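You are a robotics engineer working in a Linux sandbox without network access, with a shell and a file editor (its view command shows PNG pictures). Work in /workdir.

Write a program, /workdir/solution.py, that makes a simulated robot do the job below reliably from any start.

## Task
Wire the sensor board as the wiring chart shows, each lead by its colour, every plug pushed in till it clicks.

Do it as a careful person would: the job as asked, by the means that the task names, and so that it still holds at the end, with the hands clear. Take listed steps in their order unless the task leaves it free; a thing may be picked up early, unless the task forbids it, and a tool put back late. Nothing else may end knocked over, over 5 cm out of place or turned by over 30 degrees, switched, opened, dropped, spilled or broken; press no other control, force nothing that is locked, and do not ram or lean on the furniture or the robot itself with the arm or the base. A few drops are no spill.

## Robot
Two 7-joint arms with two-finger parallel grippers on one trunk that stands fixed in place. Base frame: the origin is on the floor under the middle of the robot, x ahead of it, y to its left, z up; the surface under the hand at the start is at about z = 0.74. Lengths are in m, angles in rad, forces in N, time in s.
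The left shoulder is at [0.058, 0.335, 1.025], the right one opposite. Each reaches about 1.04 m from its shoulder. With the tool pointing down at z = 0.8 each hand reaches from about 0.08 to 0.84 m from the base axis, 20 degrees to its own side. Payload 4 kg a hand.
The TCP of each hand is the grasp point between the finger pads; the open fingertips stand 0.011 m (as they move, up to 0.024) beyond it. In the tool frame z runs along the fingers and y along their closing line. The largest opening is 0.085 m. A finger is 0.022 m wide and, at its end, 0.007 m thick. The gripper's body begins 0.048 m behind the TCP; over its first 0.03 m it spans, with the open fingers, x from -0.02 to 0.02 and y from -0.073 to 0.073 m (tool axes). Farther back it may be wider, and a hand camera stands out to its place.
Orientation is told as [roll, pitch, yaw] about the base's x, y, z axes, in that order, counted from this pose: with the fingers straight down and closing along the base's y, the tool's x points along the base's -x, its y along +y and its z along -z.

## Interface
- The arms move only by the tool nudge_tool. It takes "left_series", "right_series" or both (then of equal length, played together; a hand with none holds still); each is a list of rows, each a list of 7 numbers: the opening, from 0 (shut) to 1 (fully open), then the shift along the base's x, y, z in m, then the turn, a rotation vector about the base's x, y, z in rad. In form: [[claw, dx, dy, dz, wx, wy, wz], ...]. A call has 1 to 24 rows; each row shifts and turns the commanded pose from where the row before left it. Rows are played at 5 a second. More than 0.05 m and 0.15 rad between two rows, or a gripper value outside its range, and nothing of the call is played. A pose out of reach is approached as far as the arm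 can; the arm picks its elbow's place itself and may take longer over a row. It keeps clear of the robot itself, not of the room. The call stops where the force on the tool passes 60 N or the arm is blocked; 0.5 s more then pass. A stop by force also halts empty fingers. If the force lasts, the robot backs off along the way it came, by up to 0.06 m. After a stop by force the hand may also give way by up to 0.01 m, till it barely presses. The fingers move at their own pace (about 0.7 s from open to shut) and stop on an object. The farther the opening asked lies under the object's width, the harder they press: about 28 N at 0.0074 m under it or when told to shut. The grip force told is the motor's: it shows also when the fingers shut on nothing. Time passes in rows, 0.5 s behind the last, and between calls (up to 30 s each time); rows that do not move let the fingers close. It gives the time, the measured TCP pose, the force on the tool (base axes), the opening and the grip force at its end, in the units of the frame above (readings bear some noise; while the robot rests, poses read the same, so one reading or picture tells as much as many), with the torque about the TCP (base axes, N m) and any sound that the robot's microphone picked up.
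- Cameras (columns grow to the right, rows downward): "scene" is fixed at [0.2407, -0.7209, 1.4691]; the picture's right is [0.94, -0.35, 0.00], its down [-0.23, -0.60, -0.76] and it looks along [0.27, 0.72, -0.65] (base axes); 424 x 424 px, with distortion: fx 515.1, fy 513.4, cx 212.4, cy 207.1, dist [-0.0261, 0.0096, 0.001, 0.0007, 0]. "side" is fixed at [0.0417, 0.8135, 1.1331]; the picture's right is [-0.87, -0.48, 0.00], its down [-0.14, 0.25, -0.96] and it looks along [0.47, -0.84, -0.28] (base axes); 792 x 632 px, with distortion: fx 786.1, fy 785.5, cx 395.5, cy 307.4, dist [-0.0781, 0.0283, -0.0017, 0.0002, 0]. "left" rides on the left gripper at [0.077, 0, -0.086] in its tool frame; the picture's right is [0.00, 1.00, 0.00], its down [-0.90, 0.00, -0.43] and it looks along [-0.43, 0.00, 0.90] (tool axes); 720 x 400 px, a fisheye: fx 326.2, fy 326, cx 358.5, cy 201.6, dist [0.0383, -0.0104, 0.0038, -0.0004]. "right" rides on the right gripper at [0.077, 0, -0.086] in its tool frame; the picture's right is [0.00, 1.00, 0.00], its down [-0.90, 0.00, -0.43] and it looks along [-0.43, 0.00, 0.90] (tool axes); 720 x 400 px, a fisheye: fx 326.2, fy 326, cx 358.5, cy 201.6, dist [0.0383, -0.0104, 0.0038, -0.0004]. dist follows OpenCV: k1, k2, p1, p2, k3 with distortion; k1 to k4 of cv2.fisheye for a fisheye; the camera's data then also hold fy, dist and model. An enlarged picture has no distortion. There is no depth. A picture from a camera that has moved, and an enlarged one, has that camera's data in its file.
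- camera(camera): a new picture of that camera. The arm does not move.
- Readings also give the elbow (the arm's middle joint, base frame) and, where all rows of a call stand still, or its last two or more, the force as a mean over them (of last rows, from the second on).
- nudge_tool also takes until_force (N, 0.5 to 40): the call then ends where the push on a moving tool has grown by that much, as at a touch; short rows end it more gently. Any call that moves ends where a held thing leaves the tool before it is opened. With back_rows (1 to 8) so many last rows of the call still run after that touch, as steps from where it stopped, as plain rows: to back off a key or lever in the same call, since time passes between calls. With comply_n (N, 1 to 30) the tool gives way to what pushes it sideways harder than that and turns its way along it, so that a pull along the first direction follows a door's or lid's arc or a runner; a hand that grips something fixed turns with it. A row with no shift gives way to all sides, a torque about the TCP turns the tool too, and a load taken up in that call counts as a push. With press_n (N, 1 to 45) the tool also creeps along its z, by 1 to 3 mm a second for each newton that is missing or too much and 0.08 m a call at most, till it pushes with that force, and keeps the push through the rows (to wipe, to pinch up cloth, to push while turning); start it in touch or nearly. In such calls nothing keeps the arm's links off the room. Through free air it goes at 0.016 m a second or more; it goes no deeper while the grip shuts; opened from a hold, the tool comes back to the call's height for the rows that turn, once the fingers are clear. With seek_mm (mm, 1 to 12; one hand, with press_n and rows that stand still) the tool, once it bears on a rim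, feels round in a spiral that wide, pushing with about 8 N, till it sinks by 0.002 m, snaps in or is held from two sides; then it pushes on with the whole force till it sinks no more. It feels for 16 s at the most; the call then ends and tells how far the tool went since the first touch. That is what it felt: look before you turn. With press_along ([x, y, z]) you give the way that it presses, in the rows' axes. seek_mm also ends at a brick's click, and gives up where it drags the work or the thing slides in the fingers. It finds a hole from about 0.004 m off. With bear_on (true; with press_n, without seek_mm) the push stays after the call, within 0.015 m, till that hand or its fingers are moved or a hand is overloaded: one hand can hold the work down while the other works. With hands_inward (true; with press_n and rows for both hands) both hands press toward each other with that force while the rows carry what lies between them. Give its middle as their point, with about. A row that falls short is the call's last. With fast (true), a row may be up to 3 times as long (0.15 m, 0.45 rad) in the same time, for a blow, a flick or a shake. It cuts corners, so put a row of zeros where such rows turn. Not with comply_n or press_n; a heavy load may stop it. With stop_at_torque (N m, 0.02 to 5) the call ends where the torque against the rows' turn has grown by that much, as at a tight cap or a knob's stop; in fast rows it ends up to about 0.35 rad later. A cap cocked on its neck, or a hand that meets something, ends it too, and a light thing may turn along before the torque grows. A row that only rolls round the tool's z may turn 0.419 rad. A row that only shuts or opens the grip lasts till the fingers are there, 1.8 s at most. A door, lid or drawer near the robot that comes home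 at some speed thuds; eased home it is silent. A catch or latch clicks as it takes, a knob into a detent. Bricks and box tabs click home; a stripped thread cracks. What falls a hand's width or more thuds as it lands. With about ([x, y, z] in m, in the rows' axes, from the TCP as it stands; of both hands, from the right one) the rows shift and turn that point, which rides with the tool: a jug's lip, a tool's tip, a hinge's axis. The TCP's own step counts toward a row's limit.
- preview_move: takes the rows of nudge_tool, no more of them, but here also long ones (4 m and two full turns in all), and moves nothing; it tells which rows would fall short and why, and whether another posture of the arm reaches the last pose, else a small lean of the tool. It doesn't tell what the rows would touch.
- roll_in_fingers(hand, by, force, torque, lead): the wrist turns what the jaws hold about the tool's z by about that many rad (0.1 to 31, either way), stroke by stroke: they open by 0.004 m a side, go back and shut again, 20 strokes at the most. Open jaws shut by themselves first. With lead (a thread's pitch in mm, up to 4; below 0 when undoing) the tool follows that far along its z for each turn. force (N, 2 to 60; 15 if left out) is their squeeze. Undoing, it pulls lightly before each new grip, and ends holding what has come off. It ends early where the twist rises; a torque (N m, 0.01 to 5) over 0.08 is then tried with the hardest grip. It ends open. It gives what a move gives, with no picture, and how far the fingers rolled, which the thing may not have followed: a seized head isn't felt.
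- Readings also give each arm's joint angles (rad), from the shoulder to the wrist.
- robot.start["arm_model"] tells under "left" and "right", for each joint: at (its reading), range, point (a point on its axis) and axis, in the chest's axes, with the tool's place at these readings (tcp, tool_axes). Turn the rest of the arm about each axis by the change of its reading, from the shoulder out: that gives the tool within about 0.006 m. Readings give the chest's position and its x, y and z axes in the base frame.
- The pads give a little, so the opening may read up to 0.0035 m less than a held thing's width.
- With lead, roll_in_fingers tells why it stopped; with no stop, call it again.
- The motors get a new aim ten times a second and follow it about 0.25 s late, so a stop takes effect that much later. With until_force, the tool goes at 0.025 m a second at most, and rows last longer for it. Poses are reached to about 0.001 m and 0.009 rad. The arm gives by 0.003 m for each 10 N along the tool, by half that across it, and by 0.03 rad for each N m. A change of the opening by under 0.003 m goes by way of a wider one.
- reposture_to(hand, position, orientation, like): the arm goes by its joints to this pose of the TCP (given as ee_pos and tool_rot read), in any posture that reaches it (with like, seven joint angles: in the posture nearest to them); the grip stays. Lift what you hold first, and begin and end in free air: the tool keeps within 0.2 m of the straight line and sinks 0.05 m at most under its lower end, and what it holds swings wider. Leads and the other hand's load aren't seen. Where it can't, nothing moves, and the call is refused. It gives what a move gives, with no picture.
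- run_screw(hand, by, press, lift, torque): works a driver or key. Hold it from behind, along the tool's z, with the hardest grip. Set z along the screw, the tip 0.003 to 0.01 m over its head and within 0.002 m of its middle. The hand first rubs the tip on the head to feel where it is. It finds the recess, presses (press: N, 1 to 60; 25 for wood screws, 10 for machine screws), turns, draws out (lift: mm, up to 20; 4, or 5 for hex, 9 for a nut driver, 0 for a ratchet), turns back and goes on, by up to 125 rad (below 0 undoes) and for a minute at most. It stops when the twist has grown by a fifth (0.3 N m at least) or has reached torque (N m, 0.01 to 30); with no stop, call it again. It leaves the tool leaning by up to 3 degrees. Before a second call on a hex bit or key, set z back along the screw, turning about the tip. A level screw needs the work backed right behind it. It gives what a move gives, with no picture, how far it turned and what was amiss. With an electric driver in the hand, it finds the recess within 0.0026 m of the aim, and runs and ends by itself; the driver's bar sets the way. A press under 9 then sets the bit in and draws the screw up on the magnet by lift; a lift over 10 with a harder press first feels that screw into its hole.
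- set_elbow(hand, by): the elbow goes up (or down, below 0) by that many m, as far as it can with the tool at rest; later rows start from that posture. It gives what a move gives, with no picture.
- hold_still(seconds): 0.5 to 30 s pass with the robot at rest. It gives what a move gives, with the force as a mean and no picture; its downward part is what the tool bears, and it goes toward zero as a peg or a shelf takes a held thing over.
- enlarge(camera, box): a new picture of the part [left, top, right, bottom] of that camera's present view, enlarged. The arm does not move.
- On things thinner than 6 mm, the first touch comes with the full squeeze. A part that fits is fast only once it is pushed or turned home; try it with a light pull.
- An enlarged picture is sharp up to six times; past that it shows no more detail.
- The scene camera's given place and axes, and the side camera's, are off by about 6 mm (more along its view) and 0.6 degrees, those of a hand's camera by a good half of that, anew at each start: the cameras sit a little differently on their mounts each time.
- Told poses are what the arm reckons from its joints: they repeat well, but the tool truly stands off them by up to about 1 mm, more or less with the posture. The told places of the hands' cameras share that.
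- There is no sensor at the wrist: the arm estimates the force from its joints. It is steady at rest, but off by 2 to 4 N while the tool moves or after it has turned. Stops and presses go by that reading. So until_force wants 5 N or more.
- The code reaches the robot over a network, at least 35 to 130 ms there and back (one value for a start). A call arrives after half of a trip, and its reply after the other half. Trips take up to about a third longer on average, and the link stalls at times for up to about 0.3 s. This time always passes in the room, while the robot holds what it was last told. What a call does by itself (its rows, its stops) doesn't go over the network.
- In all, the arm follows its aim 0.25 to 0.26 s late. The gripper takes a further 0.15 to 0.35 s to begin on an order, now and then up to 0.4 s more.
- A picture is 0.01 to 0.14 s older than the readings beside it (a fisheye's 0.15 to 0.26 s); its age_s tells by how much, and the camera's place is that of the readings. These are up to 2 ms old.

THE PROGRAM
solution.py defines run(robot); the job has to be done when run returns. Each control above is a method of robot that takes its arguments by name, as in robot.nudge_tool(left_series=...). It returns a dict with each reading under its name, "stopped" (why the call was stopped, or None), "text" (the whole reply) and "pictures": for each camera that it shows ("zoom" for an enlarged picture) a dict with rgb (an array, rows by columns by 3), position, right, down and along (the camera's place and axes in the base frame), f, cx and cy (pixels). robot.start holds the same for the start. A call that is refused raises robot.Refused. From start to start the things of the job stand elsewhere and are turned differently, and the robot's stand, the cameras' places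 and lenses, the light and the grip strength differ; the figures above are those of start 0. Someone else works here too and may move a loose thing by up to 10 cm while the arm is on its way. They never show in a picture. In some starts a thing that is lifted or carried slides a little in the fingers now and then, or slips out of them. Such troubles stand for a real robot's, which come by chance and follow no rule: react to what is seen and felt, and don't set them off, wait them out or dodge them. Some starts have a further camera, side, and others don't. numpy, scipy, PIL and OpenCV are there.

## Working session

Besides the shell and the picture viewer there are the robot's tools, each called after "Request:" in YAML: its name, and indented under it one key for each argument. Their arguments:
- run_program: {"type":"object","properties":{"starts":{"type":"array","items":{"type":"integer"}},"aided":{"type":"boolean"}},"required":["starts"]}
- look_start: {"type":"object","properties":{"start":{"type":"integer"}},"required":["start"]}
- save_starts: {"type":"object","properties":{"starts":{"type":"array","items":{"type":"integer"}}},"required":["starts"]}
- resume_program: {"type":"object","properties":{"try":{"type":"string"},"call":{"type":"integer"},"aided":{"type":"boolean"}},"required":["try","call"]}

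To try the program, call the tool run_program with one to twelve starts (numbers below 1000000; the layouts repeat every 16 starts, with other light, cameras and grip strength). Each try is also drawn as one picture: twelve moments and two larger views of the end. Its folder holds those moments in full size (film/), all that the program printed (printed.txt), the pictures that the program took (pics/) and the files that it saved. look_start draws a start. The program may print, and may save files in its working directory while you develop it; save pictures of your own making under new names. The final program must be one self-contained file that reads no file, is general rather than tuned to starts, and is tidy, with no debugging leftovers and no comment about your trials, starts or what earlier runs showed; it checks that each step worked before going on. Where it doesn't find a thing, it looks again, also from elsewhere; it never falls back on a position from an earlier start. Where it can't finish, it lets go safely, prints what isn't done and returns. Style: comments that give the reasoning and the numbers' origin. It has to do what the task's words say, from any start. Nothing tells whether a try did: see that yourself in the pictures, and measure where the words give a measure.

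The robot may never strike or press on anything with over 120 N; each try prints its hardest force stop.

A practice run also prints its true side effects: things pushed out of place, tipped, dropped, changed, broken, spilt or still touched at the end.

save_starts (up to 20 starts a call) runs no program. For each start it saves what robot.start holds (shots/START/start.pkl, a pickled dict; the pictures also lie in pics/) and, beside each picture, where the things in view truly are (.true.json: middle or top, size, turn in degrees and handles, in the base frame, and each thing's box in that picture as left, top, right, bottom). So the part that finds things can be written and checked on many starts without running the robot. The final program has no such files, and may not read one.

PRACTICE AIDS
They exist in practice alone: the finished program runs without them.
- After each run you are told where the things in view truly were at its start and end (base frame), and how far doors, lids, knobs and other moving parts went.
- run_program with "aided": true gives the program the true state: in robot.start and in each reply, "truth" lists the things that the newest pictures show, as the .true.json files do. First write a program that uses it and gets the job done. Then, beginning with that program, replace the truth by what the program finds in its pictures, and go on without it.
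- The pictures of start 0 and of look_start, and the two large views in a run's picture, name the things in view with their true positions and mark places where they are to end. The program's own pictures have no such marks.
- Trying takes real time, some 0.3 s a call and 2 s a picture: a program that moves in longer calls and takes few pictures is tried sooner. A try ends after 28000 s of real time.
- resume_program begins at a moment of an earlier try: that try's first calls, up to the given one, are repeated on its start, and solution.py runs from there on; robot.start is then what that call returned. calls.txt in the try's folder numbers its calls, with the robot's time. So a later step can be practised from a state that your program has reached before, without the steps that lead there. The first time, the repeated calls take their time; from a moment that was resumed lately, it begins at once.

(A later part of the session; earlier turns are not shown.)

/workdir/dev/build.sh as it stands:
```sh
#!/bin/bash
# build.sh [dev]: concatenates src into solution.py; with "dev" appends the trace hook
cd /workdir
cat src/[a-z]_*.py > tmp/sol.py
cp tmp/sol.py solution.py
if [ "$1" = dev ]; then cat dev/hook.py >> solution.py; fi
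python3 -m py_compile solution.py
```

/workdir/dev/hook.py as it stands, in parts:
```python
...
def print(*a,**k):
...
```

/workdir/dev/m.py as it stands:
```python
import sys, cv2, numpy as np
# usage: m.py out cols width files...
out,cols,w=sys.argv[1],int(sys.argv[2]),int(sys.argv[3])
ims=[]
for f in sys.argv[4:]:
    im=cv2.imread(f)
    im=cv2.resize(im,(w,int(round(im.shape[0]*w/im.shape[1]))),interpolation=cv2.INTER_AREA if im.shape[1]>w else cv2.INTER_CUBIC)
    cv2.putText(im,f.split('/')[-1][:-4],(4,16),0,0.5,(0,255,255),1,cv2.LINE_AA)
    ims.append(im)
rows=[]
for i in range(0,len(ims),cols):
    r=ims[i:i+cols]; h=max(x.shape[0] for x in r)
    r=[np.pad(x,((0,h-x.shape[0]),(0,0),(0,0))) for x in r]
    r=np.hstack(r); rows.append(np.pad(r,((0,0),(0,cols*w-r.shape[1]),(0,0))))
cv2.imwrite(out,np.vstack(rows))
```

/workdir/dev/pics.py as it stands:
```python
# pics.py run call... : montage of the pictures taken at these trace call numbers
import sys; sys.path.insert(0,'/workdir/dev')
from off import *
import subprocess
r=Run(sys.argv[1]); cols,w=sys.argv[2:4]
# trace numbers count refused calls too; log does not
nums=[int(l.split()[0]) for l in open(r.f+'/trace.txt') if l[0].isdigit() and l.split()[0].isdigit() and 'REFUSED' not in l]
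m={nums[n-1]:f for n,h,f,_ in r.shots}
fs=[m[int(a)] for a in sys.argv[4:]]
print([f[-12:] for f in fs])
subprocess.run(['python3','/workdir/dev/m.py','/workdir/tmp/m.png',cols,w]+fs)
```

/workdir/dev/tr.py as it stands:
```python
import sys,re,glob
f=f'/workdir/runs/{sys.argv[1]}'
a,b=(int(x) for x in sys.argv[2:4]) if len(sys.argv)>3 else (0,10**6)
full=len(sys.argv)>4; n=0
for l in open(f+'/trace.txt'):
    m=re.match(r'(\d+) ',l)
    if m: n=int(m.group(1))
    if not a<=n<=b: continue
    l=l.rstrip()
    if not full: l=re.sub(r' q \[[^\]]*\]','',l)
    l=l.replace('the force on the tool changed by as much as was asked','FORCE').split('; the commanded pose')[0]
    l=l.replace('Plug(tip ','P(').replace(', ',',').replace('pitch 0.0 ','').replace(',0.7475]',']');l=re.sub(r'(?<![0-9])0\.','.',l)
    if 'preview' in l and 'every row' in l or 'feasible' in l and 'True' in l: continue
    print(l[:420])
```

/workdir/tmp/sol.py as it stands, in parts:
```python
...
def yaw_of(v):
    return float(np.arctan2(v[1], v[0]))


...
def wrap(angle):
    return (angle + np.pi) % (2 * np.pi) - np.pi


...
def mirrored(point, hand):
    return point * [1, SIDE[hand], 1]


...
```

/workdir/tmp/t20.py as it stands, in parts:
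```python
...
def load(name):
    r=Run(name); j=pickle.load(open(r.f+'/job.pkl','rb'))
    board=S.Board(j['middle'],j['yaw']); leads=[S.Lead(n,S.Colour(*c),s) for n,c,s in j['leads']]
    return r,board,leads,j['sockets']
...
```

```bash
cd /workdir && python3 dev/tr.py 017_start46 | grep -v "^[0-9]" | cut -c1-170 | head -120
```

```text
   > camera_offset  = [[.0013,.0009,.0027],.8423]
   > camera_offset  = [[.0014,-.002,-.0073],.8408]
   > sockets [(49.0,1.6,.96),(-86.0,1.9,.96),(15.1,1.6,.96),(-18.6,1.7,.95),(82.9,1.4,.95),(-52.3,1.8,.95)]
   > pick_ports  = [[.6105,.0355,.79],[.6108,.0015,.79],[.6108,-.0327,.79],[.611,-.0668,.79],[.611,-.1008,.79],[.6111,-.1349,.79]]
   > sockets [(17.0,.0,.96),(-17.1,.0,.96),(-51.1,-.0,.96),(51.1,.1,.96),(-85.2,-.0,.95),(85.3,-.1,.95)]
   > pick_ports  = [[.6105,.0355,.79],[.6108,.0015,.79],[.6108,-.0327,.79],[.6109,-.0668,.79],[.611,-.1008,.79],[.6111,-.1349,.79]]
   > sockets [(5.2,-.7,.94),(100.8,-.8,.93),(-90.4,-.6,.85)]
   > sockets [(-68.7,-1.5,.94),(86.8,-1.3,.94)]
   > match_names  = [1,4,2,3,0]
PRINT Chart: the lead of hue 224 joins port 1 to the device -.190 m left of the block.
PRINT Chart: the lead of hue 48 joins port 3 to the device +.376 m left of the block.
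PRINT Chart: the lead of hue 22 joins port 4 to the device -.380 m left of the block.
PRINT Chart: the lead of hue 268 joins port 5 to the device +.222 m left of the block.
PRINT Chart: the lead of hue 134 joins port 6 to the device -.285 m left of the block.
   > table 1: 30/100/-102 69/111/-102 | 3: 180/7/-84 222/4/-78 | 4: 69/-169/96 29/-165/96 | 5: 205/-126/54 240/-102/54 | 6: 250/126/-96 292/132/-96
## plug_in [right,lead 4,P([.5382,-.1859] yaw 96 sc .93),port 4]
   > fit_lying_plug  = P([.539,-.1873] yaw 95 sc 1.00)
   > clutter ooo
## squeeze [right,lead 4,H([.537,-.222] yaw 95 s .034)]
   > fit_held_plug  = P([.5506,-.0662,.8043] yaw 1 pitch .1 sc 1.00)
   > sockets [(.6,.4,.94)]
PRINT lead 4: clicked into port 4.
   > table 1: 70/111/-102 30/100/-102 | 3: 222/3/-78 181/6/-84 | 4: 23/-129/48 | 5: 207/-125/60 241/-101/48 | 6: 292/128/-90 249/124/-96
## shift [lead 4,P([.6096,-.154] yaw 48 sc .84)]
   > clutter oooooooooooo
## squeeze [right,lead 4,H([.547,-.222] yaw 37 s .095)]
## lay_down [right,lead 4,H([.547,-.222] yaw 37 s .095),[.6096,-.154]]
PRINT lead 4: shifted by a hold 95 mm from its tip.
   > table 1: 31/99/-102 71/111/-102 | 3: 223/3/-78 181/8/-78 | 4: 89/-116/30 | 5: 239/-101/54 205/-126/54 | 6: 250/124/-96 292/127/-90
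## plug_in [right,lead 4,P([.5505,-.1494] yaw 30 sc .87),the device for port 4]
   > fit_lying_plug  = P([.5484,-.1521] yaw 29 sc 1.00)
   > clutter ooo
## squeeze [right,lead 4,H([.519,-.169] yaw 29 s .034)]
   > fit_held_plug  = P([.5514,-.4301,.8054] yaw 1 pitch .9 sc 1.00)
   > sockets [(.4,-.4,.77)]
PRINT lead 4: clicked into the device for port 4.
   > table 1: 30/100/-102 69/111/-102 | 3: 180/5/-84 223/2/-78 | 5: 240/-103/54 203/-125/54 | 6: 249/125/-96 292/127/-90
## plug_in [right,lead 1,P([.5337,.0284] yaw -102 sc .98),the device for port 1]
   > fit_lying_plug  = P([.5329,.0226] yaw -105 sc 1.00)
   > clutter ooo
## squeeze [right,lead 1,H([.532,.058] yaw -105 s .034)]
   > fit_held_plug  = P([.5529,-.2402,.8055] yaw -0 pitch 1.0 sc .96)
   > sockets [(.1,.1,.91)]
PRINT lead 1: clicked into the device for port 1.
   > table 1: 30/46/-12 | 3: 181/5/-84 222/3/-78 | 5: 240/-102/54 204/-125/54 | 6: 292/128/-90 250/131/-96
## shift [lead 1,P([.6124,-.0105] yaw -12 sc .82)]
   > clutter oooooooooo
## squeeze [left,lead 1,H([.545,.006] yaw -9 s .071)]
## lay_down [left,lead 1,H([.545,.006] yaw -9 s .071),[.6124,-.0105]]
PRINT lead 1: shifted by a hold 71 mm from its tip.
   > table 1: 166/160/54 | 3: 182/7/-84 227/3/-84 | 5: 239/-102/54 204/-126/54 | 6: 251/125/-96 293/127/-90
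## plug_in [left,lead 1,P([.4626,.1361] yaw 54 sc .95),port 1]
   > fit_lying_plug  = P([.4639,.136] yaw 56 sc 1.00)
   > clutter ooo
## squeeze [left,lead 1,H([.445,.108] yaw 56 s .034)]
   > fit_held_plug  = P([.5506,.0355,.8046] yaw 1 pitch -.2 sc 1.00)
   > sockets [(1.5,-.5,.95)]
PRINT lead 1: clicked into port 1.
   > table 3: 182/8/-84 224/3/-78 | 5: 239/-102/54 204/-125/54 | 6: 251/125/-96 292/127/-90
## plug_in [right,lead 3,P([.3932,-.0795] yaw -78 sc .99),port 3]
   > fit_lying_plug  = P([.3943,-.0835] yaw -82 sc 1.00)
   > clutter ooo
## squeeze [right,lead 3,H([.389,-.05] yaw -82 s .034)]
   > fit_held_plug  = P([.5504,-.0317,.8054] yaw -0 pitch .1 sc 1.00)
   > sockets [(.5,.6,.93)]
PRINT lead 3: clicked into port 3.
   > table 3: 177/-35/-108 | 5: 204/-126/54 239/-103/54 | 6: 293/127/-90 243/100/-120
## plug_in [left,lead 3,P([.4238,-.1171] yaw -108 sc .98),the device for port 3]
   > fit_lying_plug  = P([.4253,-.1161] yaw -111 sc 1.00)
   > clutter HHH
## squeeze [left,lead 3,H([.437,-.084] yaw -111 s .034)]
   > fit_held_plug  = P([.5483,.3254,.8035] yaw -1 pitch -.9 sc 1.00)
   > sockets [(.5,-1.1,.95)]
PRINT lead 3: clicked into the device for port 3.
   > table 5: 201/-126/60 155/-18/36 | 6: 293/127/-90 186/118/-126
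## plug_in [right,lead 5,P([.4258,-.1484] yaw 60 sc .98),port 5]
   > fit_lying_plug  = P([.4267,-.151] yaw 59 sc .95)
   > clutter HHH
## squeeze [right,lead 5,H([.409,-.18] yaw 59 s .034)]
   > fit_held_plug  = P([.5497,-.1011,.8086] yaw 0 pitch 6.0 sc 1.00)
   > sockets [(.9,.9,.93)]
PRINT lead 5: clicked into port 5.
   > table 5: 137/-1/6 | 6: 293/127/-90 186/112/-120
## shift [lead 5,P([.5061,-.0479] yaw 6 sc .93)]
   > clutter oooXoooooo
## squeeze [left,lead 5,H([.438,-.055] yaw 8 s .072)]
## lay_down [left,lead 5,H([.438,-.055] yaw 8 s .072),[.5061,-.0479]]
PRINT lead 5: shifted by a hold 72 mm from its tip.
   > table 5: 169/7/24 | 6: 293/127/-90 188/113/-120
## shift [lead 5,P([.4718,-.0301] yaw 24 sc .91)]
   > fit_lying_plug  = P([.4752,-.0315] yaw 21 sc 1.00)
   > clutter o
## squeeze [left,lead 5,H([.459,-.038] yaw 21 s .017)]
## lay_down [left,lead 5,H([.459,-.038] yaw 21 s .017),[.4718,-.0301]]
PRINT lead 5: shifted by a hold 17 mm from its tip.
   > table 5: 183/-49/12 | 6: 292/127/-90 189/112/-120
## plug_in [left,lead 5,P([.4596,-.0922] yaw 12 sc .92),the device for port 5]
   > fit_lying_plug  = P([.4581,-.0904] yaw 15 sc 1.00)
   > clutter ooo
## squeeze [left,lead 5,H([.425,-.099] yaw 15 s .034)]
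   > fit_held_plug  = P([.549,.1725,.8033] yaw 1 pitch -.9 sc .95)
   > sockets [(-.2,-.5,.91)]
PRINT lead 5: clicked into the device for port 5.
   > table 6: 293/126/-90 186/117/-120
## plug_in [right,lead 6,P([.3173,.0421] yaw -90 sc .94),the device for port 6]
   > fit_lying_plug  = P([.3182,.0434] yaw -92 sc 1.00)
   > clutter ooo
## squeeze [right,lead 6,H([.319,.077] yaw -92 s .034)]
   > fit_held_plug  = P([.5518,-.3347,.8052] yaw -0 pitch .8 sc .96)
   > sockets [(.1,.1,.92)]
PRINT lead 6: clicked into the device for port 6.
   > table 6: 142/90/-126
## plug_in [left,lead 6,P([.4486,.0135] yaw -126 sc .93),port 6]
   > fit_lying_plug  = P([.4452,.0094] yaw -132 sc .87)
   > clutter XXX
PRINT Setback: lead 6 has no room for the fingers there.
## recover []
   > table 6: 143/93/-126
## shift [lead 6,P([.4478,.0161] yaw -126 sc .93)]
   > fit_lying_plug  = P([.4463,.0107] yaw -132 sc .88)
```

```bash
cd /workdir && python3 dev/tr.py 017_start46 | grep -n "camer\|enlar" | sed -n 45,70p | cut -c1-100; python3 dev/tr.py 017_start15 | grep -v "^[0-9]" | cut -c1-170 | sed -n 14,90p
```

```text
277:203 camera r
282:207 enlarge l
297:218 camera l
299:220 camera r
304:224 enlarge l
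313:230 enlarge l
323:237 camera l
325:239 camera r
330:243 enlarge r
340:250 enlarge r
350:257 camera r
352:259 camera l
357:263 enlarge l
364:266 camera l
366:268 camera r
371:272 enlarge l
378:275 camera l
380:277 camera r
385:281 enlarge l
392:284 camera l
394:286 camera r
399:290 enlarge l
406:293 camera l
408:295 camera r
413:299 enlarge l
419:302 camera l
PRINT Chart: the lead of hue 132 joins port 6 to the device -.284 m left of the block.
   > table 1: 81/146/-120 47/125/-120 | 3: 201/66/-102 161/59/-102 | 4: 77/-26/90 32/-22/90 | 5: 248/-78/96 289/-80/96 | 6: 317/121/-90 275/121/-90
## plug_in [right,lead 4,P([.5811,-.0928] yaw 90 sc .97),the device for port 4]
   > fit_lying_plug  = P([.5845,-.0921] yaw 92 sc 1.00)
   > clutter ooo
## squeeze [right,lead 4,H([.586,-.126] yaw 92 s .034)]
PRINT Setback: a lead slipped out of the right hand.
## recover []
   > table 1: 81/145/-120 47/126/-120 | 3: 200/65/-102 157/62/-102 | 4: 147/-70/102 36/-26/90 | 5: 247/-80/96 288/-82/96 | 6: 274/120/-90 316/120/-90
## plug_in [right,lead 4,P([.5044,-.1378] yaw 102 sc 1.00),the device for port 4]
   > fit_lying_plug  = P([.5063,-.137] yaw 104 sc 1.00)
   > clutter ooo
## squeeze [right,lead 4,H([.514,-.17] yaw 104 s .034)]
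   > fit_held_plug  = P([.5991,-.4784,.8049] yaw 1 pitch -1.4 sc 1.00)
   > sockets []
PRINT lead 4: clicked into the device for port 4.
   > table 1: 81/147/-120 46/125/-120 | 3: 201/66/-102 160/59/-102 | 4: 45/-37/90 | 5: 247/-78/96 288/-80/90 | 6: 274/121/-90 316/122/-90
## plug_in [right,lead 4,P([.6131,-.1037] yaw 90 sc .82),port 4]
   > fit_lying_plug  = P([.6262,-.1039] yaw 82 sc 1.00)
   > clutter XXX
PRINT Setback: lead 4 has no room for the fingers there.
## recover []
   > table 1: 81/146/-120 47/126/-120 | 3: 200/66/-102 158/62/-102 | 4: 42/-39/78 | 5: 289/-82/96 247/-78/96 | 6: 316/120/-90 274/120/-90
## shift [lead 4,P([.6232,-.106] yaw 78 sc .93)]
## plug_in [right,lead 4,P([.6232,-.106] yaw 78 sc .93),port 4]
   > fit_lying_plug  = P([.6262,-.1039] yaw 82 sc 1.00)
   > clutter HHH
PRINT Setback: a plug of lead 4 lies too near the board.
## recover []
   > table 1: 80/145/-120 46/126/-120 | 3: 200/67/-102 158/59/-102 | 4: 42/-37/84 | 5: 245/-76/96 287/-78/96 | 6: 274/122/-90 316/120/-90
## shift [lead 4,P([.6196,-.1039] yaw 84 sc .91)]
## plug_in [right,lead 4,P([.6196,-.1039] yaw 84 sc .91),port 4]
   > fit_lying_plug  = P([.6263,-.1041] yaw 82 sc 1.00)
   > clutter XXX
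PRINT Setback: lead 4 has no room for the fingers there.
## recover []
   > table 1: 81/146/-120 46/126/-120 | 3: 201/66/-102 157/61/-102 | 4: 39/-34/84 | 5: 288/-80/90 245/-76/96 | 6: 316/120/-90 274/122/-90
## shift [lead 4,P([.6234,-.1012] yaw 84 sc .85)]
## plug_in [left,lead 1,P([.5956,-.0022] yaw -120 sc .99),port 1]
   > fit_lying_plug  = P([.6002,-.0027] yaw -120 sc 1.00)
   > clutter ooo
PRINT Setback: a plug of lead 1 lies too near the board.
## recover []
   > table 1: 81/146/-120 47/126/-120 | 3: 158/61/-102 199/69/-102 | 4: 42/-39/78 | 5: 287/-80/90 247/-78/90 | 6: 316/120/-90 275/122/-90
## shift [lead 4,P([.6232,-.106] yaw 78 sc .93)]
## plug_in [right,lead 1,P([.5605,.0178] yaw -120 sc 1.00),the device for port 1]
   > fit_lying_plug  = P([.5643,.0167] yaw -120 sc 1.00)
   > clutter ooo
## squeeze [right,lead 1,H([.577,.049] yaw -120 s .034)]
   > fit_held_plug  = P([.5999,-.2899,.8059] yaw -0 pitch 2.3 sc 1.00)
   > sockets [(.0,-.0,.96)]
PRINT lead 1: clicked into the device for port 1.
   > table 1: 23/-2/-42 | 3: 204/66/-102 158/58/-102 | 4: 39/-34/84 | 5: 247/-78/96 288/-81/90 | 6: 316/120/-90 274/122/-90
## shift [lead 1,P([.6598,-.1234] yaw -42 sc .98)]
   > clutter ooooo
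## squeeze [left,lead 1,H([.585,.01] yaw -38 s .161)]
## lay_down [left,lead 1,H([.585,.01] yaw -38 s .161),[.6598,-.1234]]
PRINT lead 1: shifted by a hold 161 mm from its tip.
   > table 1: 143/28/60 | 3: 203/65/-102 158/59/-96 | 4: 40/-46/78 | 5: 245/-78/96 297/-84/96 | 6: 274/121/-90 316/120/-90
## plug_in [right,lead 1,P([.5318,-.0435] yaw 60 sc 1.00),port 1]
   > fit_lying_plug  = P([.5366,-.0467] yaw 57 sc 1.00)
   > clutter XXX
PRINT Setback: lead 1 has no room for the fingers there.
## recover []
   > table 1: 144/28/60 | 3: 158/62/-96 205/65/-102 | 4: 43/-37/84 | 5: 247/-79/96 300/-83/96 | 6: 316/120/-90 275/120/-90
## shift [lead 1,P([.5308,-.0429] yaw 60 sc 1.00)]
   > clutter ooooooo
## squeeze [left,lead 1,H([.5,-.102] yaw 48 s .069)]
## lay_down [left,lead 1,H([.5,-.102] yaw 48 s .069),[.5308,-.0429]]
PRINT lead 1: shifted by a hold 69 mm from its tip.
   > table 1: 123/-17/54 | 3: 205/65/-102 158/61/-96 | 4: 44/-37/84 | 5: 249/-80/96 302/-82/96 | 6: 317/121/-90 275/120/-90
## plug_in [right,lead 1,P([.5554,-.0905] yaw 54 sc 1.00),port 1]
   > fit_lying_plug  = P([.5611,-.0912] yaw 54 sc 1.00)
   > clutter ooo
## squeeze [right,lead 1,H([.541,-.119] yaw 54 s .034)]
   > fit_held_plug  = P([.5974,-.0145,.804] yaw 1 pitch -2.1 sc .91)
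   > sockets [(.5,.3,.93)]
```

```bash
cd /workdir && python3 dev/pics.py 017_start46 2 720 257 259 263 272
```

```text
['97_right.png', '299_left.png', '303_zoom.png', '313_zoom.png']
```

View /workdir/tmp/m.png

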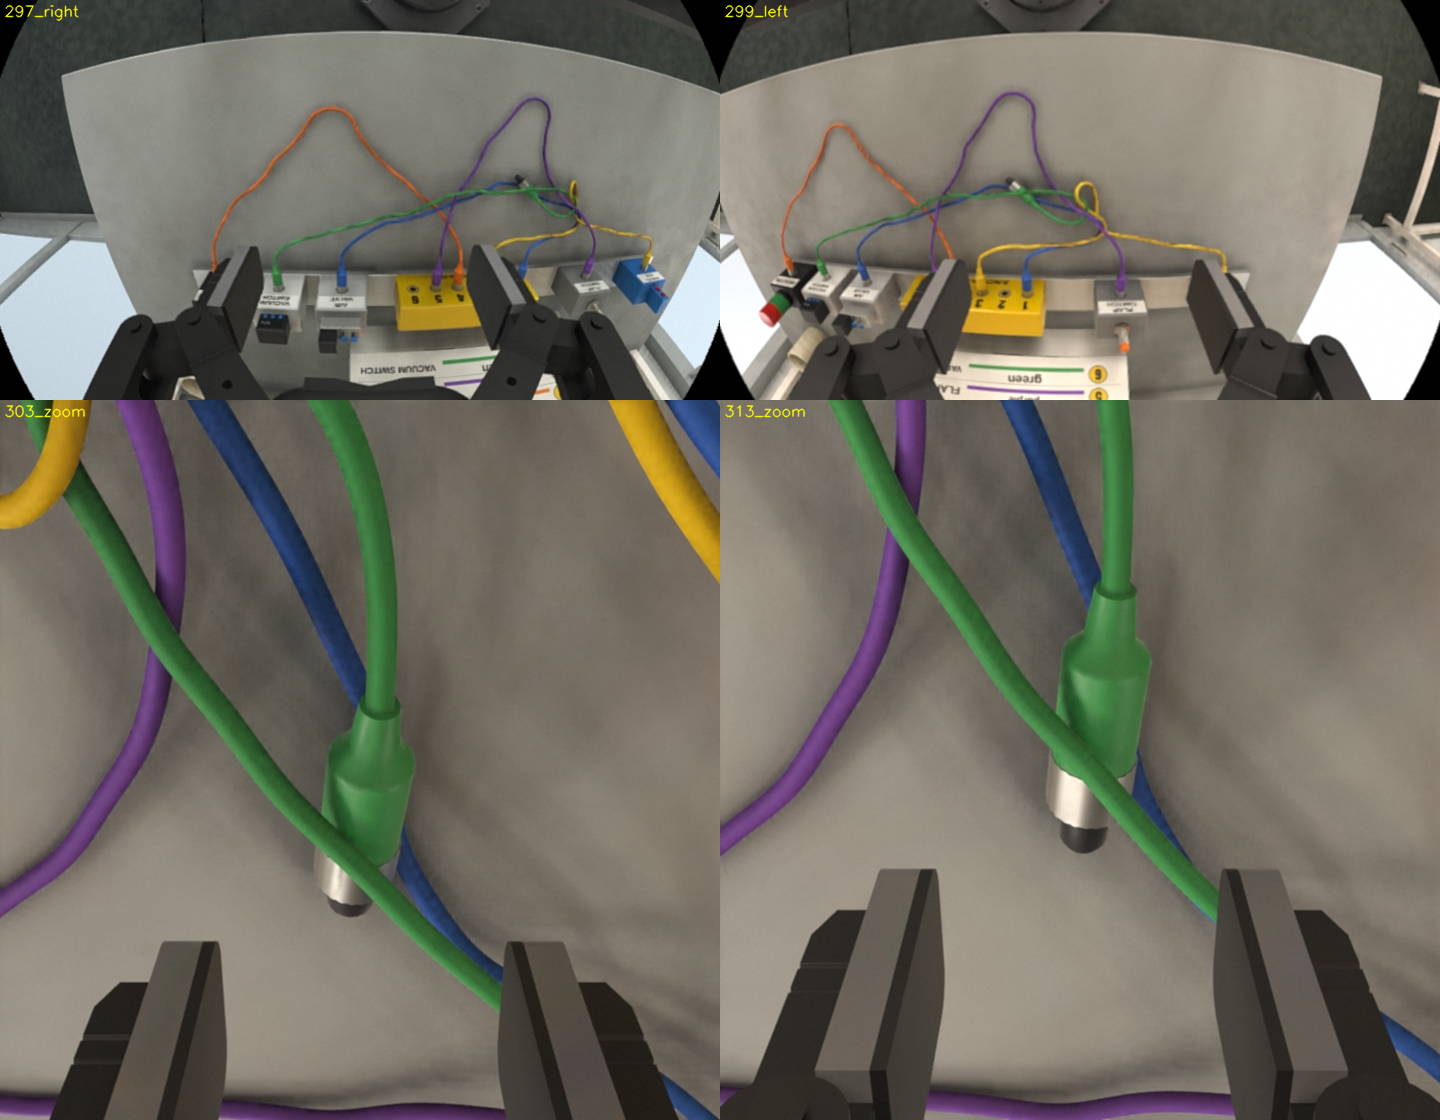

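```bash
cd /workdir && python3 dev/tr.py 017_start15 | grep "camer\|enlar\|PRINT" | sed -n 14,45p | cut -c1-60 | tr '\n' ';'; python3 dev/tr.py 017_start15 | grep "camer" | tail -4 | cut -c1-60; cat tmp/ov.py
```

```text
23 enlarge r;PRINT Setback: a lead slipped out of the right hand.;32 camera r;34 camera l;38 enlarge r;44 enlarge r;PRINT lead 4: clicked into the device for port 4.;50 camera r;52 camera l;56 enlarge r;PRINT Setback: lead 4 has no room for the fingers there.;59 camera r;61 camera l;65 enlarge r;PRINT Setback: a plug of lead 4 lies too near the board.;68 camera r;70 camera l;74 enlarge r;PRINT Setback: lead 4 has no room for the fingers there.;77 camera r;79 camera l;83 enlarge l;PRINT Setback: a plug of lead 1 lies too near the board.;86 camera l;88 camera r;92 enlarge r;101 enlarge r;PRINT lead 1: clicked into the device for port 1.;107 camera r;109 camera l;113 enlarge l;PRINT lead 1: shifted by a hold 161 mm from its tip.;575 camera r
577 camera l
579 camera r
581 camera l
import sys,re,pickle; sys.path[:0]=['/workdir/dev','/workdir/tmp']
from off import *
def steps(name):
    """yield (run, board, leads, sockets, plugged, views, callno) for each overview"""
    r=Run(name); j=pickle.load(open(r.f+'/job.pkl','rb'))
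    board=S.Board(j['middle'],j['yaw']); H=[l[1] for l in j['leads']]
    leads=[S.Lead(l[0],S.Colour(*l[1]) if isinstance(l[1],tuple) else S.Colour(float(l[1]),min([30.]+[S.hues_apart(l[1],h)/2 for h in H if h!=l[1]])),l[2]) for l in j['leads']]
    lines=open(r.f+'/trace.txt').read().split('\n')
    nums=[int(l.split()[0]) for l in lines if l[:1].isdigit() and l.split()[0].isdigit() and 'REFUSED' not in l]
    idx={nums[n-1]:i for i,(n,h,f,_) in enumerate(r.shots)}
    plugged=set(); cams=[]
    r.idx=idx
    for l in lines:
        m=re.match(r'(\d+) camera',l)
        if m: cams.append(int(m.group(1)))
        m=re.match(r'PRINT .*clicked into (.*)\.',l)
        if m: plugged.add(m.group(1))
        m=re.match(r'PRINT .*come out of (.*)\.',l)
        if m: plugged.discard(m.group(1))
        if l.startswith('   > table'):
            yield r,board,leads,j['sockets'],set(plugged),(lambda c=cams[-2:]:[r.view(idx[x]) for x in c]),cams[-1]
```

```bash
cd /workdir && python3 dev/pics.py 017_start15 2 720 68 70 65 581
```

```text
['87_right.png', '089_left.png', '083_zoom.png', '632_left.png']
```

View /workdir/tmp/m.png

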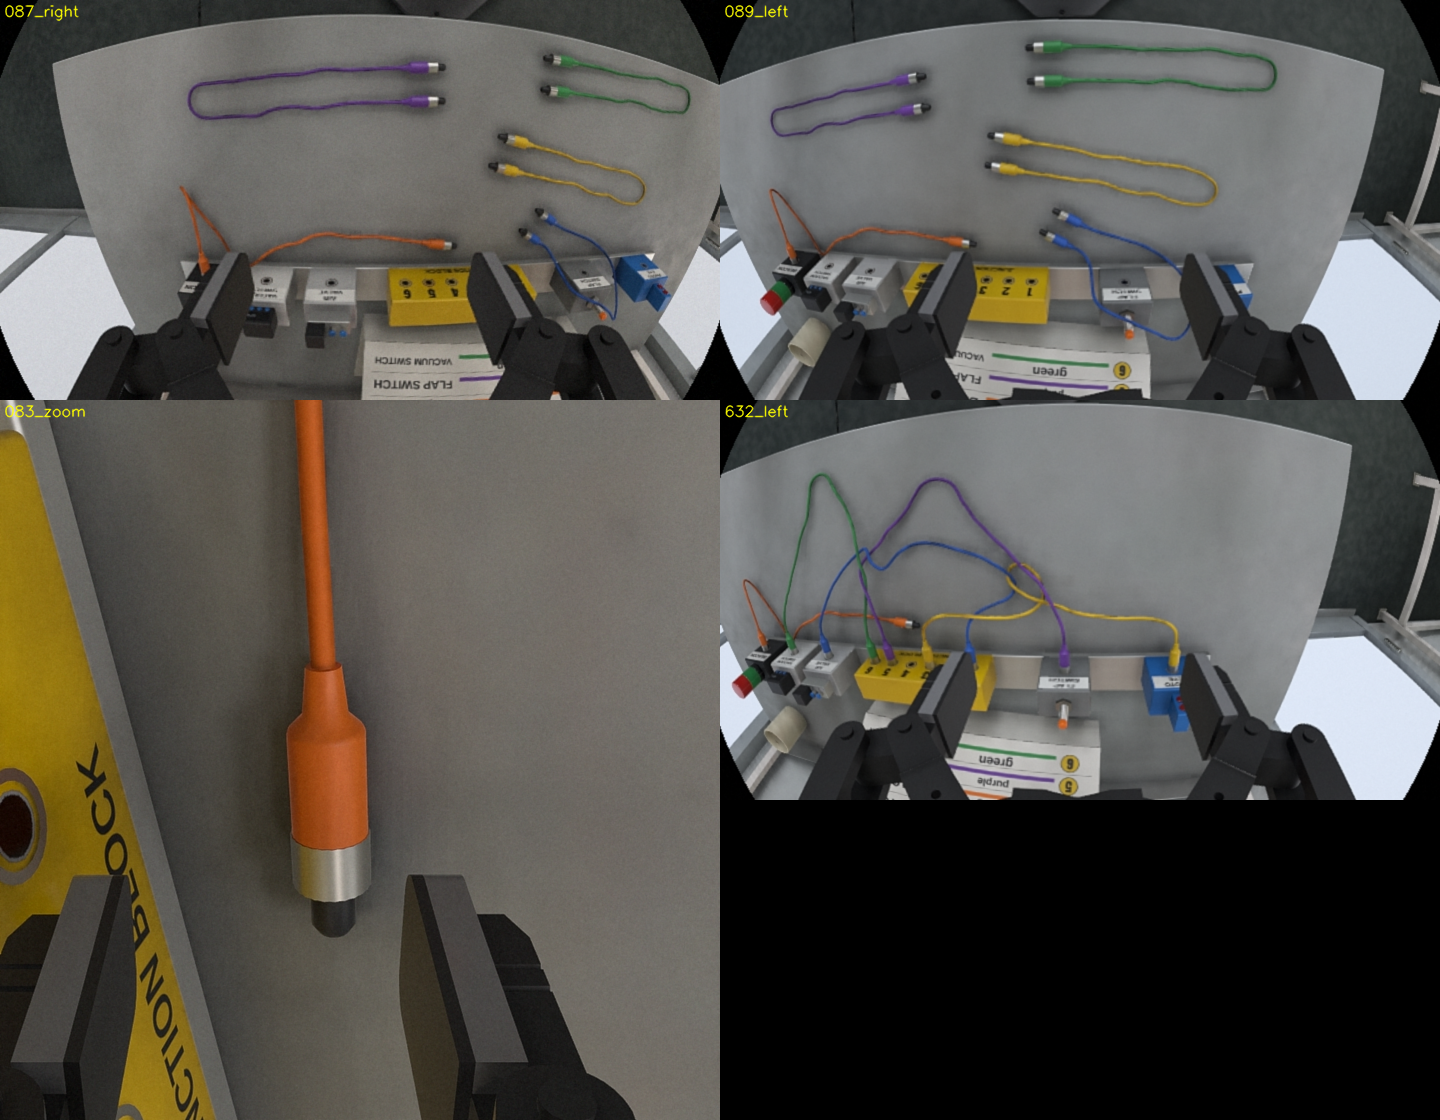

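```bash
cd /workdir && cat > tmp/t30.py <<'EOF'
import sys,pickle,glob; sys.path[:0]=['/workdir/dev','/workdir/tmp']
import numpy as np, sol as S
from scipy.spatial.transform import Rotation
D={h:[] for h in S.HANDS}
for f in sorted(glob.glob('/workdir/runs/01[4-7]_*/log.pkl')):
    log=pickle.load(open(f,'rb'))
    if not D['left']:
        am=log[0][2]['arm_model']
        for h in S.HANDS: print(h,[j['range'] for j in am[h]['joints']] if 'joints' in am[h] else am[h])
    for name,kw,rep in log:
        if name!='nudge_tool': continue
        h='left' if 'left_series' in kw else 'right'
        q=rep[h+'_joint angles']
        if not q[1]>0>q[5]: continue
        rot=Rotation.from_euler('xyz',rep[h+'_tool_rot']).as_matrix()@S.TOOL_DOWN
        yaw,roll,p=Rotation.from_matrix(rot@S.TOOL_DOWN).as_euler('ZXY')
        w=np.array(rep[h+'_ee_pos'])-.31*rot[:,2]; arm=w-S.mirrored(S.SHOULDER,h); fa=w-np.array(rep[h+'_elbow'])
        D[h].append([yaw,S.yaw_of(arm),S.yaw_of(fa),q[6],rep[h+'_ee_pos'][2],q[4],q[5]])
for h in S.HANDS:
    d=np.array(D[h]); d=d[d[:,4]<.95]
    print(h,len(d),'q7 range',d[:,3].min(),d[:,3].max())
    for s in (1,-1):
      for nm,c in (('none',0*d[:,0]),('arm',d[:,1]),('fore',d[:,2])):
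        r=S.wrap(d[:,0]-c-s*d[:,3]); m=np.angle(np.exp(1j*r).mean()); print('  sign',s,nm,round(m,2),np.round(np.percentile(S.wrap(r-m),[0,1,10,90,99,100]),2))
    print('  q5',np.round(np.percentile(d[:,5],[0,1,10,50,90,99,100]),2),'q6',np.round(np.percentile(d[:,6],[0,1,10,50,90,99,100]),2))
EOF
dev/build.sh; python3 tmp/t30.py
```

```text
left {'at': [0.04119, 0.29304, -0.52796, 1.52053, 0.1487, 1.36834, 2.56022], 'range': [[-3.05433, 3.05433], [-2.19911, 2.19911], [-3.05433, 3.05433], [0.03491, 2.53073], [-3.05433, 3.05433], [-2.04204, 2.04204], [-3.05433, 3.05433]], 'point': [[0.06, 0.33, -0.1284], [0.0602, 0.3354, 0.0], [0.1212, 0.3392, 0.2014], [0.1786, 0.3314, 0.4038], [0.346, 0.214, 0.3628], [0.4327, 0.1569, 0.3415], [0.4325, 0.1567, 0.174]], 'axis': [[0.0, 0.0, -1.0], [0.0412, 0.9992, 0.0], [0.2886, -0.0119, 0.9574], [0.5175, 0.8432, -0.1455], [0.819, -0.5374, -0.2011], [0.5485, 0.8361, -0.0003], [-0.0002, -0.0003, -1.0]], 'slides': [False, False, False, False, False, False, False], 'tcp': [0.4325, 0.1567, 0.032], 'tool_axes': [[-1.0, -0.0007, 0.0002], [-0.0007, 1.0, -0.0003], [-0.0002, -0.0003, -1.0]]}
right {'at': [-0.14224, 0.33179, -0.78749, 1.50639, 0.23562, 1.40447, 2.48465], 'range': [[-3.05433, 3.05433], [-2.19911, 2.19911], [-3.05433, 3.05433], [0.03491, 2.53073], [-3.05433, 3.05433], [-2.04204, 2.04204], [-3.05433, 3.05433]], 'point': [[0.06, -0.33, -0.1284], [0.0592, -0.3353, 0.0], [0.1262, -0.3513, 0.1989], [0.1904, -0.356, 0.3993], [0.3494, -0.2253, 0.3657], [0.4319, -0.1614, 0.3478], [0.4314, -0.1614, 0.1804]], 'axis': [[0.0, 0.0, 1.0], [0.1418, 0.9899, 0.0], [-0.3224, 0.0462, -0.9455], [-0.5631, 0.7935, 0.2308], [-0.7801, -0.6026, 0.1684], [-0.6112, 0.7915, 0.0007], [0.0027, 0.0012, 1.0]], 'slides': [False, False, False, False, False, False, False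], 'tcp': [0.431, -0.1616, 0.0383], 'tool_axes': [[-1.0, -0.0007, 0.0027], [-0.0007, 1.0, -0.0012], [-0.0027, -0.0012, -1.0]]}
left 1848 q7 range -3.068 1.998
  sign 1 none 0.7 [-3.14 -3.1  -2.65  2.67  3.06  3.14]
  sign 1 arm -0.13 [-3.14 -2.9  -2.15  2.05  2.88  3.14]
  sign 1 fore 0.75 [-3.12 -2.97 -2.21  1.88  2.96  3.13]
  sign -1 none -1.32 [-1.15 -1.02 -0.36  0.38  0.72  0.96]
  sign -1 arm -0.78 [-1.17 -0.56 -0.27  0.3   0.49  0.63]
  sign -1 fore -0.03 [-1.04 -0.28 -0.09  0.05  0.08  0.14]
  q5 [-2.92 -2.71 -2.37 -2.04 -1.85 -1.71 -0.87] q6 [-1.71 -1.6  -1.41 -1.16 -0.83 -0.6  -0.43]
right 1652 q7 range -3.081 3.065
  sign 1 none 1.2 [-1.19 -0.74 -0.39  0.42  1.04  1.27]
  sign 1 arm 0.76 [-0.69 -0.59 -0.33  0.29  0.77  0.91]
  sign 1 fore 0.06 [-0.17 -0.13 -0.07  0.1   0.27  1.04]
  sign -1 none -0.95 [-3.14 -3.11 -2.7   2.52  3.08  3.14]
  sign -1 arm -0.95 [-3.14 -3.03 -1.87  2.6   3.05  3.13]
  sign -1 fore -1.54 [-3.13 -2.95 -1.78  2.56  3.03  3.13]
  q5 [-3.03 -2.73 -2.45 -2.07 -1.83 -1.66 -0.84] q6 [-2.06 -1.66 -1.4  -1.06 -0.78 -0.53 -0.4 ]
```

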